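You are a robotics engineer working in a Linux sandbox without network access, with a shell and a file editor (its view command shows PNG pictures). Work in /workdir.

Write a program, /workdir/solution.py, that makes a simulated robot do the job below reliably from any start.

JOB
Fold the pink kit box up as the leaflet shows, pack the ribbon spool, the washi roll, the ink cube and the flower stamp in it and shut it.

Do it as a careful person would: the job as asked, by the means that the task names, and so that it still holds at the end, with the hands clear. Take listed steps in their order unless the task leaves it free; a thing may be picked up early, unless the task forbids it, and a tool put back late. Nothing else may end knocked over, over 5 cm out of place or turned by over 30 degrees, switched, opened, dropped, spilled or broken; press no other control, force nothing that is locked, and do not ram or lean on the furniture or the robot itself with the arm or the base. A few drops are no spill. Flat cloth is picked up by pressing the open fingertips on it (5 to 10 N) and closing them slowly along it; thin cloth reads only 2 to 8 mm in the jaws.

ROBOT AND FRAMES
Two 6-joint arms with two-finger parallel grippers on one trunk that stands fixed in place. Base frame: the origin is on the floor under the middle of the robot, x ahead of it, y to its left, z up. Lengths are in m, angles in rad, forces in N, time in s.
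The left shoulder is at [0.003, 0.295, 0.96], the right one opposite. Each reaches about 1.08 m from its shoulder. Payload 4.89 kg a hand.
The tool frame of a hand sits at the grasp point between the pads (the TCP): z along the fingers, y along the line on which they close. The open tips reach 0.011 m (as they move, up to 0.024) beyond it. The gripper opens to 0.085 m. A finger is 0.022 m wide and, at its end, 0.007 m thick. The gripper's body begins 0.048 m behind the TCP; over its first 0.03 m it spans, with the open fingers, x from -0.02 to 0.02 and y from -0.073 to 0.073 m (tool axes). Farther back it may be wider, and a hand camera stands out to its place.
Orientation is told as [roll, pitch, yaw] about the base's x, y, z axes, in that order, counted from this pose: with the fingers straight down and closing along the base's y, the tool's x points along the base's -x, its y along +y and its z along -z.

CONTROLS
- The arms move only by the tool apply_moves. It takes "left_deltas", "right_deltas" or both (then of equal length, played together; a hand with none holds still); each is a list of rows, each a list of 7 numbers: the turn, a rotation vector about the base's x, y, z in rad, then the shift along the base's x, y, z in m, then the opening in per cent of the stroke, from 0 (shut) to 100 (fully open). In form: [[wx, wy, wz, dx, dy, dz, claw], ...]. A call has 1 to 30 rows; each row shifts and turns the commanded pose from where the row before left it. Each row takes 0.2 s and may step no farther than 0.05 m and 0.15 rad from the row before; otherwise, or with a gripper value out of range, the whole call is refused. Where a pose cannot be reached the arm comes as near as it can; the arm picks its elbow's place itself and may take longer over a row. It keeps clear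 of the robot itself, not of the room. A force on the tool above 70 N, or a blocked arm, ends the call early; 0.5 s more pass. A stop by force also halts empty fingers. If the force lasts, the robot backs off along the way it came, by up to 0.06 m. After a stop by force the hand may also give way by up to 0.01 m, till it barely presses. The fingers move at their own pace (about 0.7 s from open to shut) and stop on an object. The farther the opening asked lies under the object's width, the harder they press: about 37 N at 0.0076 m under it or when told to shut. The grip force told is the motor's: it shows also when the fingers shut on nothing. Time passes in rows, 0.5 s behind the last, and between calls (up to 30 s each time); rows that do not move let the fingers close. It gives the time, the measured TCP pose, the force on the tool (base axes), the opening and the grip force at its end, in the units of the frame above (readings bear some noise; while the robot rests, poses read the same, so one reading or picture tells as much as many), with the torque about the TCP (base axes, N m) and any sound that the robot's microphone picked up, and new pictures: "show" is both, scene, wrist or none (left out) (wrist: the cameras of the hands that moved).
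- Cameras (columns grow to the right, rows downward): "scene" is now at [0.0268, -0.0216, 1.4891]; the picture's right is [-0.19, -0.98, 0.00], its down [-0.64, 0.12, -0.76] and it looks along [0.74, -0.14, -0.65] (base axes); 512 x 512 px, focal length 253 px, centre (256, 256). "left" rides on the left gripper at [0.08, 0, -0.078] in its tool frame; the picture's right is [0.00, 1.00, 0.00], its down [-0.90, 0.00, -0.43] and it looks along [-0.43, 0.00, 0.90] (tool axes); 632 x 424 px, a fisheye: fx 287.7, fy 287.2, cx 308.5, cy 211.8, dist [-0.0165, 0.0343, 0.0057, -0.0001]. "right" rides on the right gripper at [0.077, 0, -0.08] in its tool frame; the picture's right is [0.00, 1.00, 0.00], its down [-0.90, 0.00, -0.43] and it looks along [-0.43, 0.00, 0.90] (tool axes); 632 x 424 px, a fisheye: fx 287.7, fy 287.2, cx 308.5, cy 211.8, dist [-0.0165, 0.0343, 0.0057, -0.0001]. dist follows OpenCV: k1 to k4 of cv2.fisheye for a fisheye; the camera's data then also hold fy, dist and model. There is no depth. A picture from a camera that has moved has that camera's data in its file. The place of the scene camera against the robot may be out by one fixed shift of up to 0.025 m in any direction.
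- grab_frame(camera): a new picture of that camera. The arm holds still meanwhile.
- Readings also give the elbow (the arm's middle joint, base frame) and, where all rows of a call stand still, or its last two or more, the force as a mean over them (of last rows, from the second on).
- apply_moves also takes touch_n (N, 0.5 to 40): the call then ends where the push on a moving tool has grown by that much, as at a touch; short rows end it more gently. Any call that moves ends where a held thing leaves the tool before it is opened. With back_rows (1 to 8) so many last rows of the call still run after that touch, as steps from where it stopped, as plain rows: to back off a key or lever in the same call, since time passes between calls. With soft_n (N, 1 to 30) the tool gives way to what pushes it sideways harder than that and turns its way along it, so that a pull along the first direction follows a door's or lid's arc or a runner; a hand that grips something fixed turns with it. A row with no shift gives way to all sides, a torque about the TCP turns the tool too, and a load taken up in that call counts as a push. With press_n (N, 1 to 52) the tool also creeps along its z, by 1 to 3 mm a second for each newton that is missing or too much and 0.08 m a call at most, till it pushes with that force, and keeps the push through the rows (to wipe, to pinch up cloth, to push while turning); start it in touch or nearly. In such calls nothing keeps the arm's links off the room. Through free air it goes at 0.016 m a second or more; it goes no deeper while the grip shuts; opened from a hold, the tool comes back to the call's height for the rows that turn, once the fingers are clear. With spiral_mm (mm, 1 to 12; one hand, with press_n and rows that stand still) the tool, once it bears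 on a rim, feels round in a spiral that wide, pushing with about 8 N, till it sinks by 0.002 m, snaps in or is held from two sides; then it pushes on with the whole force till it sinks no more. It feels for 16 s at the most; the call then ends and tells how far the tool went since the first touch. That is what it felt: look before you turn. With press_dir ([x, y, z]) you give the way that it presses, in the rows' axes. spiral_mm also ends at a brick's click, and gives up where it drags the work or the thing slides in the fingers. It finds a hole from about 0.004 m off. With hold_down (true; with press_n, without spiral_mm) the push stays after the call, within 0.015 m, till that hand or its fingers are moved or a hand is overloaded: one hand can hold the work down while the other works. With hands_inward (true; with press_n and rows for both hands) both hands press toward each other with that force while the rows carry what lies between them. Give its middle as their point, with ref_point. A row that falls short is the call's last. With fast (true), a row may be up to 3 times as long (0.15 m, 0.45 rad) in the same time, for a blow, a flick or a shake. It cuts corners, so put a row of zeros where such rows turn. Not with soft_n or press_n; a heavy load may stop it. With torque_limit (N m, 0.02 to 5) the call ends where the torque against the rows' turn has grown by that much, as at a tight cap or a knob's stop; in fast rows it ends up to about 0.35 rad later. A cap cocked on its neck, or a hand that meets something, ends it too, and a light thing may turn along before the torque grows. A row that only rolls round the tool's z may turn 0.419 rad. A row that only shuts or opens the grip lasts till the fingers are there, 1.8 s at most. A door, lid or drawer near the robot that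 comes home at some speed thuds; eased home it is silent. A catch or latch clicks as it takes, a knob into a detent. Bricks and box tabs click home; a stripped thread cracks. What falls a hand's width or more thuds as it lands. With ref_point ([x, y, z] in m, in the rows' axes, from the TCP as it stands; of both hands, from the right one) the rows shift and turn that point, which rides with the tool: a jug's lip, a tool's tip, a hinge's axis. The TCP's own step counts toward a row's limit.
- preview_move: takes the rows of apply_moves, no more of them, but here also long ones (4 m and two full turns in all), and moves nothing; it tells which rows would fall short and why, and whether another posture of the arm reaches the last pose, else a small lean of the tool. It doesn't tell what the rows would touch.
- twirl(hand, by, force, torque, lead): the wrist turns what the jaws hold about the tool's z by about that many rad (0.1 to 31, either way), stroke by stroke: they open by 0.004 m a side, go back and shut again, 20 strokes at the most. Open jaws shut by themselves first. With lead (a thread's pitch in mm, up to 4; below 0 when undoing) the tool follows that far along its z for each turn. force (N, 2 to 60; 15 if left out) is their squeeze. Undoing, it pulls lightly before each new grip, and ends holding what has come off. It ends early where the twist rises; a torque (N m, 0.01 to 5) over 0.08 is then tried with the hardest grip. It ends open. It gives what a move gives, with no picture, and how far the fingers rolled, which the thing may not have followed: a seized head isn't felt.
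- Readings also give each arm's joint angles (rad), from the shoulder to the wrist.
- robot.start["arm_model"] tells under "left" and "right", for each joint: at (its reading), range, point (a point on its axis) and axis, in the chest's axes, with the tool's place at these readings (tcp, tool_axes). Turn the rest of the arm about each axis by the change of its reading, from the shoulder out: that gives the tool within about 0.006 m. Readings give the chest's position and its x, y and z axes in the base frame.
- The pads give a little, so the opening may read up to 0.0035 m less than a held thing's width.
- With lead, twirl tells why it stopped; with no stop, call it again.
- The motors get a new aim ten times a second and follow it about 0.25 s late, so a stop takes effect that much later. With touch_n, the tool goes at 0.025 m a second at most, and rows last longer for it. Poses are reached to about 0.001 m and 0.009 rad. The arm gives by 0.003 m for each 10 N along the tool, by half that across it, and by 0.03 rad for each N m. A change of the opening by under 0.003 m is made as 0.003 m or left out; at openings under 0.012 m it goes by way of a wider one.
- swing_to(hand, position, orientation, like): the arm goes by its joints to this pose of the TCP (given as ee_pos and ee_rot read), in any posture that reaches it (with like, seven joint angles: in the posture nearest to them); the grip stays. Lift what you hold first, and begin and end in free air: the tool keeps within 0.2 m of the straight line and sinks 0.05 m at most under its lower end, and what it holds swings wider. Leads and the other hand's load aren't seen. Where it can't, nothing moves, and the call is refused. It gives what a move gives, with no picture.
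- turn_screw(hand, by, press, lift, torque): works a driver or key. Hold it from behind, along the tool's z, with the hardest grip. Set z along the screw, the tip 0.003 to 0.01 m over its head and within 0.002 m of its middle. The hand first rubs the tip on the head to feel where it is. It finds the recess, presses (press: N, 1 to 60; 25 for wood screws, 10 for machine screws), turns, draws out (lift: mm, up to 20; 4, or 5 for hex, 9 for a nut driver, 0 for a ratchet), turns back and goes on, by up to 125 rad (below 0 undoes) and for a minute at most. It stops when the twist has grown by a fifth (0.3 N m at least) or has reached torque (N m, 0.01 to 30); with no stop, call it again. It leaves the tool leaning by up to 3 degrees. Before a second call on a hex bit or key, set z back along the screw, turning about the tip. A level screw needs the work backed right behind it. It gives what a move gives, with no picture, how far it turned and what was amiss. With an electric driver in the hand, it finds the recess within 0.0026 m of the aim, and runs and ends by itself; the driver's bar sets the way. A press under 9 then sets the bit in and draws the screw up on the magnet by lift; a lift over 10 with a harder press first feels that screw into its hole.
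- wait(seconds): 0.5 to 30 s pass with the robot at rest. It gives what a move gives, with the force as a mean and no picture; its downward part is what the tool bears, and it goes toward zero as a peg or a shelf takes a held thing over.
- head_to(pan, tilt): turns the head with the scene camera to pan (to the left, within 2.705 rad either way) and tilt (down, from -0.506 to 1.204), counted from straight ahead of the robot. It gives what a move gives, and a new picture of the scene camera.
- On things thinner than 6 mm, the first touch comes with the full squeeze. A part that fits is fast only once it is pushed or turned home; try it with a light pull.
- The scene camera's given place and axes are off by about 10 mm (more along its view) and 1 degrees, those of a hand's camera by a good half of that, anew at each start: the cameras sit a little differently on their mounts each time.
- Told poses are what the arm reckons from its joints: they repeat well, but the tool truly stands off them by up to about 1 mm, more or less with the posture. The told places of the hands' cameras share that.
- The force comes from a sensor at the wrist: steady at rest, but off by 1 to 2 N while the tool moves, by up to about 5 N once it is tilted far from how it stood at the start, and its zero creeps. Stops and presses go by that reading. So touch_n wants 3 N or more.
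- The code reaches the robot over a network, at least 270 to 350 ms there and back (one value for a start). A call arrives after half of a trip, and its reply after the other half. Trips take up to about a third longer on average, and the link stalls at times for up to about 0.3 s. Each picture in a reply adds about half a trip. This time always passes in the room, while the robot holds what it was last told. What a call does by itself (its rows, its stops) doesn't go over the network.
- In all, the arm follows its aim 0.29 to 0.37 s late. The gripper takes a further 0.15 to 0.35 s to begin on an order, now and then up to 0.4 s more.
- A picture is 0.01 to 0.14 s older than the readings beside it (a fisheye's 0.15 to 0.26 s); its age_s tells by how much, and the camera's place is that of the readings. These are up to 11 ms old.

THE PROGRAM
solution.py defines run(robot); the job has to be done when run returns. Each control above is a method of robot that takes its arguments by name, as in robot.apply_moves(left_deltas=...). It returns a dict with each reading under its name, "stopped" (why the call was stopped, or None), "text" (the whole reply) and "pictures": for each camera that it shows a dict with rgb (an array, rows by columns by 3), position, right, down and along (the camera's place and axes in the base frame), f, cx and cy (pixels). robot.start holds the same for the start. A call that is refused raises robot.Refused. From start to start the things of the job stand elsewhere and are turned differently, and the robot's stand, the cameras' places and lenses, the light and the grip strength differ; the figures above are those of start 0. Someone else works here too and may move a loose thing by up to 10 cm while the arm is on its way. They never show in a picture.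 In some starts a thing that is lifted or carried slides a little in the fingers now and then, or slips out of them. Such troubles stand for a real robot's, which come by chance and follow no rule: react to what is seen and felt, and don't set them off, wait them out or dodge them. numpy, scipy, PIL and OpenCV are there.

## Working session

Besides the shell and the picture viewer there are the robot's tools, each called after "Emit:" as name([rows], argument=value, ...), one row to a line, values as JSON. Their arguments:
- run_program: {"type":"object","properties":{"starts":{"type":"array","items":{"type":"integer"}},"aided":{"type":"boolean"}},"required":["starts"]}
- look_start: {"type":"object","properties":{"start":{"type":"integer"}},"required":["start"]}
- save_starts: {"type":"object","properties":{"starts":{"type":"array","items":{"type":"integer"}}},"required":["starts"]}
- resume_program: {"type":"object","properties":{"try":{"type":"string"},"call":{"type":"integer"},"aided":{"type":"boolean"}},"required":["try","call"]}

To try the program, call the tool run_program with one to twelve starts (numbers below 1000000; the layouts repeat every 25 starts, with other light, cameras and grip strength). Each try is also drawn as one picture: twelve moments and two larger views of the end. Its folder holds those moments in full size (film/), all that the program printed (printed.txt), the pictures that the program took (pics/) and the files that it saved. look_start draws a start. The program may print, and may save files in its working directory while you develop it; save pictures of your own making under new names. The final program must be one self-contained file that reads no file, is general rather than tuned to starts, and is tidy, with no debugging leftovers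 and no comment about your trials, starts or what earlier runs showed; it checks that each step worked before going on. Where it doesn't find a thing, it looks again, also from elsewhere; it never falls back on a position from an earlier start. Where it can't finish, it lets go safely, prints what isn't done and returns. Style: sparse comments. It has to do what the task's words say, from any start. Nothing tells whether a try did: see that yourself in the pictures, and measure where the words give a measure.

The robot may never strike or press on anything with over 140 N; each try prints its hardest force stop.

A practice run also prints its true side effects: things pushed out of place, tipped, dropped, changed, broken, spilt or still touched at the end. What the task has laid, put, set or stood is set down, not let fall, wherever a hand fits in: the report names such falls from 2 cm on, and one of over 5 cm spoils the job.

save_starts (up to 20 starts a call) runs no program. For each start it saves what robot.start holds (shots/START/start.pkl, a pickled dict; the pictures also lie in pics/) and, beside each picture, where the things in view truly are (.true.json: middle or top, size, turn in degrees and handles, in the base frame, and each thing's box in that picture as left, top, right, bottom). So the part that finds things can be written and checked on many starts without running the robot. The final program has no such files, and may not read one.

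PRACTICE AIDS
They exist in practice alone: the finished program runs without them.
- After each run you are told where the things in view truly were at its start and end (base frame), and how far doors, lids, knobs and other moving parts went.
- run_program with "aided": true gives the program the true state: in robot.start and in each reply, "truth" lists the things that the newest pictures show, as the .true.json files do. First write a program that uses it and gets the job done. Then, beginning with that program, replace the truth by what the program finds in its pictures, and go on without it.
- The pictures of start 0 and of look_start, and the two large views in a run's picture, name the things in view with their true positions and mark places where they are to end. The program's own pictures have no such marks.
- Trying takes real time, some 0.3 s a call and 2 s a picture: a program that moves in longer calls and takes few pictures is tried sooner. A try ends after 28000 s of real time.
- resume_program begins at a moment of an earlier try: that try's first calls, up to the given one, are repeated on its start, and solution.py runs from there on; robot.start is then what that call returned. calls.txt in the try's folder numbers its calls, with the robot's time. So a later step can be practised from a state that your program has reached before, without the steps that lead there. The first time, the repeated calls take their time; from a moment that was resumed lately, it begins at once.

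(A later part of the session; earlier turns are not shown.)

```bash
cd /workdir; cat > lg.sh <<'EOF'
#!/bin/bash
# lg.sh run from-pattern [to-pattern] [sed-expr]
awk "/$2/{f=1} f; f&&/${3:-@@@}/{exit}" /workdir/runs/$1/log.txt | grep -v 'STOP stopped in row.*as much' | sed -E "${4:-s/@@@//}; s/ +/ /g; s/\[ /[/g; s/\. / /g; s/\.\]/]/g" | cut -c1-190
EOF
chmod +x lg.sh; ./lg.sh 014_start12 'CHECKPOINT ears' 'CHECKPOINT front' 's/ [LR]be=8.//g'
```

```text
CHECKPOINT ears 54
plan right -1 0.0023 (0, 45, 2.8) (np.float64(-1.01), array([0.04, 0.3 ]))
#57 t202 l hold tcp[-1 44 29] e[0 0 0] F[0.8 -3.4 27.6] w0 | 
#59 t208 r touch -0.4 tcp[-1 -147 22] e[0 0 0] F[0.7 0.1 1.6] w60 | 
#60 t209 r in tcp[0 -138 21] e[0.1 -2.5 0.1] F[-1.9 -9.7 2.5] w61 | 
#61 t211 r in tcp[0 -138 21] e[0.1 -3.1 0.1] F[0.8 -10.1 2.9] w61 | 
#62 t212 r in tcp[0 -138 21] e[0 -3.5 0.1] F[0.7 -10.3 2.8] w61 | 
#63 t213 r in tcp[-0 -137 21] e[-0 -3.8 -0.1] F[0.5 -12.4 2.8] w62 | 
#64 t218 r arc tcp[1 -84 106] e[0.7 0.4 -0.5] F[-0.6 -0.3 -0.7] w60 | Ls=81 Rfe=86 Lfe=89 Rs=80 fr=10 top=-2 in=-1 box [-0.3 2 1 ] 0 t0
#65 t220 r up tcp[1 -31 105] e[0.7 -0.1 -0.9] F[-0.2 -0.7 -0.2] w60 | Ls=81 Rs=80 Lfe=89 Rfe=86 fr=10 top=-2 box [-0.3 2 1 ] 0 t0
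#66 t223 r free tcp[1 -133 116] e[0.7 0.2 -0.3] F[-0.2 0.3 -0.6] w60 | Ls=81 Rs=80 in=-1 top=-2 fr=10 Lfe=89 Rfe=86 box [-0.3 2 1 ] 0 t0
#68 t229 r up2 tcp[1 -94 103] e[0.6 -0.2 -0.5] F[0.3 -0.8 -0.5] w32 | Ls=81 top=-2 Rfe=86 fr=10 Rs=80 Lfe=89 in=-1 box [-0.3 2 1 ] 0 t0
#69 t232 r level tcp[1 -57 73] e[1 0.4 -0.3] F[-0.1 -0.8 0.2] w32 | Rfe=86 Lfe=89 fr=10 top=-2 Ls=81 Rs=80 in=-1 box [-0.3 2 1 ] 0 t0
#70 t234 r down tcp[1 -57 55] e[0.6 0 -0.5] F[0 -0.3 0.5] w32 | fr=10 Rfe=86 Lfe=89 top=-2 Ls=81 in=-1 Rs=80 box [-0.3 2 1 ] 0 t0
#71 t236 r down tcp[1 -57 38] e[0.9 0.6 -0.7] F[0.3 -0.6 -0.1] w32 | fr=10 Rfe=86 Lfe=89 top=-2 in=-1 Ls=81 Rs=80 box [-0.3 2 1 ] 0 t0
#72 t238 r close tcp[1 -58 39] e[1.3 0.3 -0.5] F[-0 -0.5 -0.2] w24 | fr=10 Rfe=86 Lfe=89 top=-2 in=-1 Ls=81 Rs=80 box [-0.3 2 1 ] 0 t0
#73 t241 r close tcp[1 -61 39] e[0.7 0.7 -0.1] F[-0.2 -0 0 ] w16 | fr=10 Rfe=86 Lfe=89 top=-2 in=-1 Ls=81 Rs=80 box [-0.3 2 1 ] 0 t0
#74 t242 r pinch tcp[1 -63 39] e[0.8 0.2 0.3] F[0.5 -0.3 -0.3] w0 | fr=10 Rfe=86 Lfe=89 top=-2 in=-1 Ls=81 Rs=80 box [-0.3 2 1 ] 0 t0
#75 t245 r open tcp[1 -63 39] e[1.3 0.2 0.3] F[0.3 -0.5 -0.1] w30 | fr=10 Rfe=86 Lfe=89 top=-2 in=-1 Ls=81 Rs=80 box [-0.1 1 1 ] 0 t0
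#76 t247 r free tcp[1 -63 98] e[0.8 0.4 -0.5] F[-0.1 -0.2 -0.8] w30 | Rfe=86 Lfe=89 Ls=81 fr=10 Rs=80 top=-2 in=-1 box [-0.1 1 1 ] 0 t0
CHECKPOINT front 76
```

```bash
cd /workdir; ./lg.sh 014_start37 'CHECKPOINT ears' 'zzz' 's/ [LR]be=8.//g' | head -34; echo; ./lg.sh 014_start9 'CHECKPOINT ears' 'zzz' 's/ [LR][bf]e=8.//g; s/ [LR]s=[78].//g' | grep -v ' up2\| level\| down \| close \| pinch \| open ' | head -80
```

```text
CHECKPOINT ears 55
plan right -1 0.0023 (0, 45, 2.8) (np.float64(-1.01), array([0.04, 0.3 ]))
#58 t208 l hold tcp[-1 44 28] e[0 0 0] F[0.4 -2 29.5] w0 | 
#60 t214 r touch -1.6 tcp[-0 -147 21] e[0 0 0] F[-0.1 -0.4 1.4] w60 | 
#61 t216 r in tcp[-0 -138 21] e[-0.1 -2 0.5] F[-1.3 -7.5 3.1] w61 | 
#62 t218 r in tcp[-0 -135 20] e[-0.3 -4.6 0 ] F[1.4 -14.8 1.9] w62 | 
#63 t219 r in tcp[-0 -135 20] e[-0.1 -5.3 0 ] F[1.1 -17 2.1] w62 | 
#64 t222 r arc tcp[-0 -82 104] e[-0.5 -0.1 1.1] F[1.7 -3.9 3.2] w60 | in=13 top=22 fr=44 Ls=81 Lfe=86 Rfe=87 Rs=81 box [0.6 3.1 1 ] 0 t0
#65 t225 r up tcp[-1 -30 107] e[-1.1 0.6 1.1] F[-0 -2.5 2.6] w60 | in=10 top=32 fr=75 Ls=81 Rs=81 Lfe=86 Rfe=87 box [0.6 3.1 1 ] 0 t0
#66 t228 r free tcp[0 -132 116] e[0 1.1 -1 ] F[0.5 -1.1 0.8] w60 | in=1 top=15 Ls=81 Rs=81 fr=36 Lfe=86 Rfe=86 box [0.6 3.1 1 ] 0 t0
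#68 t234 r up2 tcp[-0 -94 103] e[-0.4 0.4 -0.7] F[-0.1 -0.9 0.7] w32 | in=5 top=23 fr=77 Ls=81 Rs=81 Lfe=87 Rfe=87 box [0.6 3.1 1 ] 0 t0
#69 t238 r level tcp[-0 -55 78] e[-0.2 1.8 4.2] F[0.4 -0.6 9.7] w32 | top=65 in=13 fr=92 Lfe=103 Rfe=103 Ls=84 Rs=84 box [0.6 3.1 1 ] 0 t0
#70 t240 r down tcp[-0 -54 60] e[-0.2 3.4 4.6] F[0 2.5 10.7] w33 | top=99 in=24 fr=91 Lfe=94 Rfe=94 Ls=92 Rs=92 box [0.6 3.1 1 ] 0 t0
#71 t242 r down tcp[-0 -53 45] e[-0.1 5.4 6.7] F[-0.7 7.2 12.6] w35 | top=99 in=57 fr=90 Lfe=92 Rfe=92 Ls=92 Rs=92 box [0.6 3.1 1 ] 0 t0
#72 t244 r close tcp[-0 -54 48] e[-0 4.4 8.7] F[-2.7 3.9 17.1] w27 | top=99 in=58 fr=90 Lfe=90 Rfe=90 Ls=91 Rs=92 box [0.6 3.1 1 ] 0 t0
#73 t245 r close tcp[-1 -56 40] e[-0.8 5.5 0.6] F[0.1 10.4 0.4] w21 | top=94 in=66 fr=89 Lfe=90 Rfe=90 Ls=91 Rs=91 box [0.7 2.1 1 ] 0 t0
#74 t248 r pinch tcp[-0 -61 41] e[-0.4 2.1 2.2] F[-2.5 1.3 4.9] w13 | top=71 in=102 fr=89 Lfe=90 Rfe=90 Ls=89 Rs=89 box [0.9 1.1 1 ] 0 t0
#75 t251 r open tcp[0 -62 39] e[0.1 1 0.2] F[0.7 -0.2 0.6] w30 | top=78 in=101 fr=90 Lfe=90 Rfe=90 Ls=89 Rs=89 box [0.9 1.1 1 ] 0 t0
#76 t252 r free tcp[-0 -62 99] e[-0 0.9 -0.1] F[0.6 -0.5 0.1] w30 | top=79 in=100 fr=90 Lfe=90 Rfe=90 Ls=89 Rs=89 box [0.9 1.1 1 ] 0 t0
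CHECKPOINT front 76
plan left (array([-77., 195., 0]), -1) 0.0067 (30, 130, 2.8) (np.float64(1.43), array([-0.08, -0.54]))
 STOP stopped in row 14 (left hand): the force on the tool passed its limit at 76 N (the reading
Traceback (most recent call last):
 File "solution.py", line 676, in run
 try: experiment(job)
 ~~~~~~~~~~^^^^^
 File "solution.py", line 695, in experiment
 for s in (-1,1): job.crease(("wing",s),(195,),40,lid,pk,[6]); true_box(job)
 ~~~~~~~~~~^^^^^^^^^^^^^^^^^^^^^^^^^^^^^^^^^
 File "solution.py", line 504, in crease
 hand, (point, finger) = self.arrange(works, spots, [{name: a} for a in (90, 130, 170)])
 ~~~~~~~~~~~~^^^^^^^^^^^^^^^^^^^^^^^^^^^^^^^^^^^^^^^^^^^^^^^^^^^
 File "solution.py", line 437, in arrange
 self.hold_down(OTHER[hand], hold)

CHECKPOINT ears 52
plan right -1 0.0027 (0, 45, 2.8) (np.float64(-1.15), array([0.08, 0.29]))
 TXT left hand out of reach, approached as far as the arm can: row 5 (row 5: the arm would meet the other arm; short by 0.02 m and 0.052 rad)
#55 t194 l hold tcp[-7 66 29] e[0 0 0] F[-7.5 4.7 5.3] w0 | 
#57 t200 r touch -0.1 tcp[1 -146 22] e[0 0 0] F[-1.3 0.4 2.3] w60 | 
#58 t202 r in tcp[-0 -139 21] e[-0.3 -3.3 -0.2] F[1 -10.4 0.7] w62 | 
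#59 t203 r in tcp[0 -138 21] e[0.4 -3.8 -0.5] F[0.6 -13.3 1.3] w62 | 
#60 t207 r arc tcp[-1 -86 105] e[-0.6 -0.2 -0.1] F[0.3 -0.5 -0.2] w60 | fr=6 top=-2 in=-1 box [-1 -0.3 1 ] -1 t0
#61 t209 r up tcp[-0 -31 106] e[-0.5 -0.2 -0.1] F[-0 -0.3 0.6] w60 | fr=6 top=-2 box [-1 -0.3 1 ] -1 t0
#62 t212 r free tcp[-0 -133 116] e[-0.3 0.3 -0.4] F[-0.1 0.1 0.1] w60 | in=-1 top=-2 fr=6 box [-1 -0.3 1 ] -1 t0
#72 t235 r free tcp[-0 -64 99] e[-0.3 -0.2 0.1] F[0.2 -0 0.1] w30 | fr=6 top=-2 box [-1 -0.3 1 ] -1 t0
CHECKPOINT front 72
plan left (array([-77., 195., 0]), -1) 0.0067 (30, 130, 2.8) (np.float64(1.27), array([-0.16, -0.53]))
#75 t246 r hold tcp[43 111 52] e[0 0 0] F[19.8 -47.9 33.6] w0 | 
#77 t252 l touch -0.6 tcp[-96 194 22] e[0 0 0] F[0.7 -0.1 0.1] w60 | 
#78 t254 l in tcp[-87 196 21] e[-2.7 0.6 -0.3] F[-10.6 0.4 4.7] w62 | 
#79 t257 l arc tcp[-65 196 55] e[-1.3 0.9 2.2] F[-7.4 1.1 5.7] w62 | Lw=60 box [-1.6 -1.5 2 ] -1 t0
#80 t261 l over tcp[-26 196 30] e[-0.3 0.6 1 ] F[-2.3 0.1 3.7] w61 | Lw=163 box [-1.6 -1.5 2 ] -1 t0
#81 t268 l waited tcp[-26 196 29] e[-0.2 0.7 0.7] F[-1.9 0 3.2] w61 | 
#82 t271 l free tcp[-70 196 84] e[0.5 0.7 -0 ] F[-0 0.4 -1 ] w60 | Lw=98 box [-1.6 -1.5 2 ] -1 t0
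plan left (array([77., 195., 0]), 1) 0.012 (30, 130, 2.8) None
#84 t277 l touch -0.6 tcp[95 194 22] e[0 0 0] F[0.2 -0.3 -0.5] w60 | 
#85 t279 l in tcp[85 195 21] e[1.6 0.4 0.4] F[6.3 -0.5 -1 ] w62 | 
#86 t280 l in tcp[83 196 22] e[2.3 0.9 0.6] F[9.4 0.9 -0.8] w62 | 
#87 t281 l in tcp[83 196 22] e[3 1.1 0.8] F[9.8 1.4 -0.8] w62 | 
#88 t283 l in tcp[81 197 22] e[2.5 1.8 0.9] F[11.7 1.8 -0.3] w62 | 
#89 t286 l arc tcp[61 196 56] e[2.5 1.1 2.8] F[6.7 1 2.7] w62 | Rw=61 Lw=98 box [0.3 -1 2 ] 2 t0
#90 t289 l over tcp[26 195 30] e[0.4 0.4 1.4] F[0.6 0.1 3 ] w62 | Rw=155 Lw=98 box [0.3 -1 2 ] 2 t0
#91 t296 l waited tcp[26 195 30] e[0.4 0.3 1 ] F[0.1 0.3 2.4] w62 | 
#92 t299 l free tcp[71 196 83] e[-0.1 0.5 -0.4] F[0 0.6 -0.6] w61 | Rw=92 Lw=98 box [0.3 -1 2 ] 2 t0
plan left (array([-40 , 237.6, 0 ]), 1) 0.019 (30, 130, 2.8) None
#94 t307 l touch -0.7 tcp[-40 254 22] e[0 0 0] F[-0.3 -0.3 1.4] w61 | 
#95 t308 l in tcp[-40 247 21] e[0.2 3.2 0.1] F[-1.6 9.4 1.6] w62 | 
#96 t310 l in tcp[-41 246 21] e[-0.6 2.8 0.1] F[-1.3 9.6 -0.3] w62 | 
#97 t311 l in tcp[-41 246 21] e[-0.6 3.6 0.1] F[-1.4 9.4 -0.2] w62 | 
#98 t312 l in tcp[-41 244 21] e[-0.9 3.6 0.1] F[-3.7 11.6 -0.4] w62 | 
#99 t316 l arc tcp[-41 224 55] e[-0.6 3.2 2.4] F[-2.7 8.1 6.1] w62 | flap=59 Lw=98 Rw=92 box [4 -3 2] 1 t0
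#100 t320 l over tcp[-40 187 26] e[0.5 1.4 2 ] F[0.3 3 4.3] w60 | Lw=98 flap=172 Rw=92 box [4 -3 2] 1 t0
#101 t327 l waited tcp[-40 187 26] e[0.5 1.4 2 ] F[0.3 3 4.5] w60 | 
#102 t329 l free tcp[-40 232 84] e[0.3 0.4 0.4] F[0.2 0.2 -0.8] w60 | Rw=92 flap=102 Lw=98 box [4.7 -1.8 2 ] 1 t0
CHECKPOINT lid 102
plan left (-1, np.float64(1.5707963267948966), np.float64(0.7853981633974483)) 0.0104 (55, -63.3, 51.1) (np.float64(2.36), array([0.57, -0.57]))
#105 t338 r hold tcp[61 -71 70] e[0 0 0] F[1.7 -0.3 28.2] w0 | 
#107 t346 l grip tcp[-76 193 35] e[0.9 -0.3 0.2] F[1.3 -0.3 -0.5] w3 | Lw=90 Rs=92 flap=102 fr=4 top=-1 in=-1 box [3.2 -0.2 2 ] 1 t1
#108 t350 l 60 tcp[-77 92 129] e[0.1 1.1 0.9] F[0.7 2.4 1.9] w3 | Lw=89 Rs=92 lid=9 flap=102 fr=6 top=-1 in=-1 box [3.4 -1.2 2 ] 1 t1
#109 t352 l 91 tcp[-76 17 122] e[0.5 -0.4 2.1] F[2.4 -1.9 7.2] w3 | Lw=88 Rs=92 lid=13 flap=102 fr=6 top=-1 in=-1 box [2.4 -1.4 1 ] 2 t0
#111 t366 l free tcp[-76 89 173] e[0.8 0.1 -0.7] F[0 -0.1 -0.1] w30 | Rs=92 fr=6 Lw=89 top=-1 in=-1 flap=102 box [2.4 -1.4 2 ] 2 t0
CHECKPOINT back 111
plan left 1 0.0145 (55, -63.3, 51.1) None
#113 t373 l shutting tcp[0 101 157] e[0.1 -0.2 0.5] F[0.1 1.2 -0.2] w85 | flap=118 lid=1 Rs=92 fr=6 top=-1 Lw=89 Rw=92 in=-1 box [0 0 2] 0 t0
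#114 t376 l shutting tcp[0 38 173] e[0.3 -0.2 0.8] F[0.7 0.1 -0.8] w85 | Rs=92 fr=6 top=-1 in=-1 flap=103 lid=1 Rw=92 box [0 0 2] 0 t0
#115 t378 l shutting tcp[-0 -16 163] e[-0 0.2 0.3] F[0.7 0.4 -0.4] w85 | Rs=92 fr=6 top=-1 in=-1 bk=44 box [0 0 2] 0 t0
#116 t379 l shutting tcp[0 -57 134] e[0.4 0.1 0.8] F[0.5 0.5 -0.5] w85 | Rs=92 fr=6 top=-1 in=-1 bk=44 box [0 0 2] 0 t0
#118 t383 r away tcp[59 -139 119] e[0 0 1.2] F[3.9 -0 2.5] w0 | in=-1 top=-1 fr=6 bk=44 box [0 0 1] -1 t0
#119 t386 l shutting tcp[-0 -68 118] e[-0.3 -0.5 0.8] F[0.8 0.4 -0.3] w85 | fr=6 top=-1 in=-1 bk=44 box [0 0 1] -1 t0
#120 t387 l shutting tcp[0 -74 106] e[0.1 -0.4 0.7] F[0.8 0.2 -0.3] w85 | fr=6 top=-1 in=-1 bk=44 box [0 0 1] -1 t0
#121 t389 l shutting tcp[-0 -78 94] e[-0.2 0.2 1.1] F[0 -0.2 -0.3] w85 | fr=6 top=-1 in=-1 bk=44 box [0 0 1] -1 t0
#122 t391 l shutting tcp[-1 -82 80] e[-0.9 -0.1 0.5] F[0.5 -0.3 -0.5] w85 | fr=6 top=-1 in=-1 bk=44 box [0 0 1] -1 t0
#123 t393 l shutting tcp[-1 -84 68] e[-0.8 -0.2 1.3] F[0.1 0 0.1] w85 | fr=6 top=-1 in=-1 bk=44 box [0 0 1] -1 t0
#124 t394 l press tcp[-1 -85 62] e[-0.6 0.2 0.6] F[0.2 -0.4 -0.2] w85 | fr=6 top=-1 in=-1 bk=44 box [0 0 1] -1 t0
#126 t410 l off tcp[-0 -85 137] e[-0.2 0.5 0.7] F[0.7 0.2 -1.1] w85 | in=-1 top=-1 fr=6 bk=44 box [0 0 1] -1 t0
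#128 t416 l later tcp[-0 -85 137] e[-0.1 0.4 0.8] F[0.3 0.3 -0.9] w85 | in=-1 top=-1 fr=6 bk=44 box [0 0 1] -1 t0
```

```bash
cd /workdir && ls && ls runs ex src && wc -l src/*.py ex/*.py && cat src/10_kin.py src/20_card.py
```

```text
all_scene.png
cam.py
ex
fake.py
geom.py
lg.sh
lib0.py
mk.sh
pics
runs
shots
solution.py
src
start0
sumstarts.py
t1.py
v.png
v2.png
ex:
e1.py
e2.py
e3.py
e4.py
e5.py
f1.py
f2.py

runs:
003_start10
004_start10
005_start10
006_start10
006_start12
006_start20
006_start9
007_start10
007_start12
007_start20
007_start9
008_start1
008_start26
009_start1
009_start26
010_start10
010_start12
010_start37
011_start12
011_start16
011_start9
012_start12
012_start9
013_start12
013_start16
013_start9
014_start12
014_start37
014_start9

src:
10_kin.py
20_card.py
30_motion.py
40_job.py
90_dev.py
  134 src/10_kin.py
   84 src/20_card.py
  124 src/30_motion.py
  286 src/40_job.py
   50 src/90_dev.py
   24 ex/e1.py
   33 ex/e2.py
   23 ex/e3.py
   36 ex/e4.py
   29 ex/e5.py
   33 ex/f1.py
   23 ex/f2.py
  879 total
import functools
import itertools
import math

import cv2
import numpy as np
from scipy import ndimage
from scipy.optimize import least_squares
from scipy.spatial.distance import cdist
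from scipy.spatial.transform import Rotation

X, Y, Z = np.eye(3)
MM = 0.001
HANDS = ("left", "right")
OTHER = {"left": "right", "right": "left"}
DOWN = np.diag([-1.0, 1.0, -1.0])
rad = np.radians


def unit(v):
    v = np.asarray(v, float)
    return v / np.linalg.norm(v)


def turn(axis, angle):
    return cv2.Rodrigues(np.asarray(axis, float) * angle)[0]


def wrap(angle):
    return (angle + np.pi) % (2 * np.pi) - np.pi


def heading(angle):
    return np.array([math.cos(angle), math.sin(angle), 0.0])


def attitude(yaw, lean=(0.0, 0.0)):
    """Tool axes: fingers down, turned by yaw, then the wrist leant along the vector `lean` (rad)."""
    return turn([-lean[1], lean[0], 0.0], 1.0) @ turn(Z, yaw) @ DOWN


def yaw_and_lean(axes):
    up = -axes[:, 2]
    size = np.hypot(up[0], up[1])
    lean = up[:2] / max(size, 1e-9) * np.arctan2(size, up[2])
    level = turn([lean[1], -lean[0], 0.0], 1.0) @ axes
    return np.arctan2(-level[0, 1], level[1, 1]), lean


# ---------------------------------------------------------------- arm and hand model

JOINT_LOW = rad([-170, -95, 2, -66, 10, -175])
JOINT_HIGH = rad([170, 112, 164, 273, 170, 175])
SHOULDER = np.array([0.06, 0.42, 0.96])
UPPER_ARM, FOREARM, SIDE_STEP, WRIST_STEP, HAND_LENGTH = 0.425, 0.392, 0.134, 0.1, 0.242
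# Balls along the five links: first and last share of the link, how many, radius.
LINKS = [(0, 1.15, 4, 0.065), (0, 1, 9, 0.05), (-0.2, 1, 5, 0.045), (-0.25, 1, 5, 0.045), (-0.15, 1, 8, 0.041)]
LINK_MIX = np.array([np.eye(6)[i] * (1 - s) + np.eye(6)[i + 1] * s
                     for i, (a, b, n, _) in enumerate(LINKS) for s in np.linspace(a, b, n)])
LINK_RADII = np.array([radius for _, _, n, radius in LINKS for _ in range(n)])


def arm_posture(hand, point, axes):
    """Joint angles, spare reach and the links' landmarks for a tool pose; None if out of reach."""
    mirror = np.array([1.0, 1.0 if hand == "left" else -1.0, 1.0])
    tool_x, tool_z = axes[:, 0] * mirror, axes[:, 2] * mirror
    wrist = point * mirror - HAND_LENGTH * tool_z - SHOULDER
    radius = math.hypot(wrist[0], wrist[1])
    if radius < 0.25:
        return None
    q1 = -math.atan2(wrist[1], wrist[0]) - math.asin(SIDE_STEP / radius)
    ahead, across = heading(-q1), heading(np.pi / 2 - q1)
    pitch = math.atan2(-tool_z @ ahead, -tool_z[2])
    step = ahead * math.cos(pitch) - Z * math.sin(pitch)
    knuckle = wrist - WRIST_STEP * step
    u, v = knuckle @ ahead, knuckle[2]
    spare = UPPER_ARM + FOREARM - math.hypot(u, v)
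    if spare <= 0:
        return None
    q3 = math.acos(max((u * u + v * v - UPPER_ARM**2 - FOREARM**2) / (2 * UPPER_ARM * FOREARM), -1))
    q2 = math.atan2(u, v) - math.atan2(FOREARM * math.sin(q3), UPPER_ARM + FOREARM * math.cos(q3))
    q5 = math.acos(min(max(-tool_z @ across, -1), 1))
    q6 = math.atan2(-axes[:, 1] * mirror @ step * mirror[1], -step @ tool_x)
    elbow = UPPER_ARM * (ahead * math.sin(q2) + Z * math.cos(q2))
    marks = np.array([elbow - 0.19 * across, elbow, knuckle + SIDE_STEP * across, knuckle, wrist,
                      wrist + 0.16 * tool_z])
    return np.array([q1, q2, q3, q2 + q3 - pitch, q5, q6]), spare, (marks + SHOULDER) * mirror


def finger_joint(width):
    y = 37.0 - (85.4 - width) / 2
    return 13.2 + y, np.sqrt(57.5**2 - y * y) - 77.5


def tip_depth(width):
    """How far (mm) the fingertips lie beyond the tool point at this opening (mm)."""
    return finger_joint(width)[1] + 44.5


@functools.lru_cache(maxsize=None)
def hand_balls(width):
    """The gripper and its camera as balls (centre, radius) in the tool frame."""
    y, z = finger_joint(width)
    shut = 1 - width / 85.0
    crank = np.array([62.0 - 6.5 * shut**2, -87.6 + 23.8 * shut])
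    bars = [((width / 2 + 4, z + 40.5), (width / 2 + 4, z + 11), 7, 4, 6),
            ((width / 2 + 8, z + 35), (y + 14, z), 4, 6, 5), ((y + 18, z - 6.5), crank, 6, 7, 5),
            ((y, z), (13.2, -77.5), 12, 7, 5), (crank, (30.6, -83.5), 6, 7, 3)]
    balls = [(sx * x, sy * b, c, r) for a, e, x, r, n in bars for b, c in np.linspace(a, e, n)
             for sx in (-1, 1) for sy in (-1, 1)]
    balls += [(0, 0, -68, 22), (78, 0, -84, 21), (52, 0, -90, 14), (-44, 0, -84, 17)]
    return np.array(balls) * MM


def body_balls(hand, point, axes, width):
    posture = arm_posture(hand, point, axes)
    if posture is None:
        return None
    own = hand_balls(round(width))
    balls = np.empty((len(LINK_MIX) + len(own), 4))
    balls[:, :3] = np.vstack([LINK_MIX @ posture[2], own[:, :3] @ axes.T + point])
    balls[:, 3] = np.concatenate([LINK_RADII, own[:, 3]])
    return balls


def gap(a, b, beyond=0.03):
    """The least distance between two sets of balls, or `beyond` if it is larger."""
    for _ in range(2):
        low, high = (b[:, :3] - b[:, 3:]).min(0) - beyond, (b[:, :3] + b[:, 3:]).max(0) + beyond
        a, b = b, a[((a[:, :3] + a[:, 3:] > low) & (a[:, :3] - a[:, 3:] < high)).all(1)]
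        if not len(b):
            return beyond
    return min(beyond, (cdist(a[:, :3], b[:, :3]) - a[:, 3:] - b[:, 3]).min())


# ---------------------------------------------------------------- the kit box (mm; x to a side, y to the lid)

CARD = 2.8
HALF = CARD / 2
WALL = 48.2


def both(half):
    return half + [(-x, y) for x, y in reversed(half)]


def flipped(side, outline):
    return [(side * x, y) for x, y in outline]


# name: (parent, a point of its crease, the way it lies out from the crease, flat outline)
PANELS = {
    "base": (None, (0, 0), Y, both([(81.6, -66.6), (81.6, 66.6)])),
    "front": ("base", (0, -66.6), -Y, both([(83, -114.9), (83, -66.6)])),
    "top": ("front", (0, -114.9), -Y, both([(78, -121.6), (78, -114.9)])),
    "inner": ("top", (0, -121.6), -Y, both([(76, -169), (76, -121.6)])),
    "back": ("base", (0, 66.6), Y, both([(82.5, 66.6), (82.5, 114.7)])),
    "lid": ("back", (0, 114.7), Y, both([(77, 114.7), (77, 237.6)])),
    "flap": ("lid", (0, 237.6), Y, both([(72, 237.6), (61, 277)])),
}
for _s in (-1, 1):
    PANELS["side", _s] = ("base", (81.6 * _s, 0), X * _s,
                          flipped(_s, [(81.6, -63.4), (129.8, -63.4), (129.8, 63.4), (81.6, 63.4)]))
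    PANELS["front ear", _s] = (("side", _s), (0, -63.4), -Y,
                               flipped(_s, [(84, -63.4), (84, -121.4), (115, -121.4), (129, -107), (129, -63.4)]))
    PANELS["back ear", _s] = (("side", _s), (0, 63.4), Y,
                              flipped(_s, [(84, 63.4), (84, 117), (115, 117), (129, 103), (129, 63.4)]))
    PANELS["wing", _s] = ("lid", (77 * _s, 0), X * _s,
                          flipped(_s, [(77, 120), (95, 128), (110, 148), (117, 167), (117, 217), (77, 230)]))


def panel_frames(folds):
    """Rotation and shift that take each panel from the flat blank to its folded place."""
    frames = {"base": (np.eye(3), np.zeros(3))}
    for name, (parent, (x, y), out, _) in list(PANELS.items())[1:]:
        crease = np.array([x, y, HALF])
        fold = turn(np.cross(out, Z), rad(folds.get(name, 0.0)))
        rotation, shift = frames[parent]
        frames[name] = rotation @ fold, rotation @ (crease - fold @ crease) + shift
    return frames


def panel_grid(outline, pitch=9.0):
    corners = np.array(outline, np.float32)
    low, high = corners.min(0), corners.max(0)
    xs, ys = (np.linspace(a, b, int((b - a) / pitch) + 2) for a, b in zip(low, high))
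    return np.array([(x, y, HALF) for x in xs for y in ys
                     if cv2.pointPolygonTest(corners, (float(x), float(y)), True) > -2])


GRIDS = {name: panel_grid(panel[3]) for name, panel in PANELS.items()}


class Box:
    """Where the box stands and how far (degrees) each crease is believed to be folded."""

    def __init__(self, place, yaw):
        self.place, self.yaw, self.folds = np.array(place, float), yaw, {}

    def world(self, points):
        return np.asarray(points, float) @ turn(Z, self.yaw).T * MM + self.place

    def local(self, points):
        return (np.asarray(points) - self.place) @ turn(Z, self.yaw) / MM

    def pose(self, point, yaw, lean=(0, 0), width=0.0, finger=0):
        """Tool pose with the tip of one finger (finger = -1, 1) or the middle of both at a point of the box."""
        axes = turn(Z, self.yaw) @ attitude(yaw, lean)
        tip = np.array([0, finger * width / 2, tip_depth(width)]) * MM
        return self.world(point) - axes @ tip, axes, width

    def balls(self, changes=None):
        """The panels that stand off the table, as small balls."""
        frames = panel_frames({**self.folds, **(changes or {})})
        points = np.vstack([GRIDS[name] @ r.T + t for name, (r, t) in frames.items()])
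        points = np.vstack([points[points[:, 2] > 6], [0, 0, -1000]])
        return np.c_[self.world(points), np.full(len(points), 2 * MM)]
```

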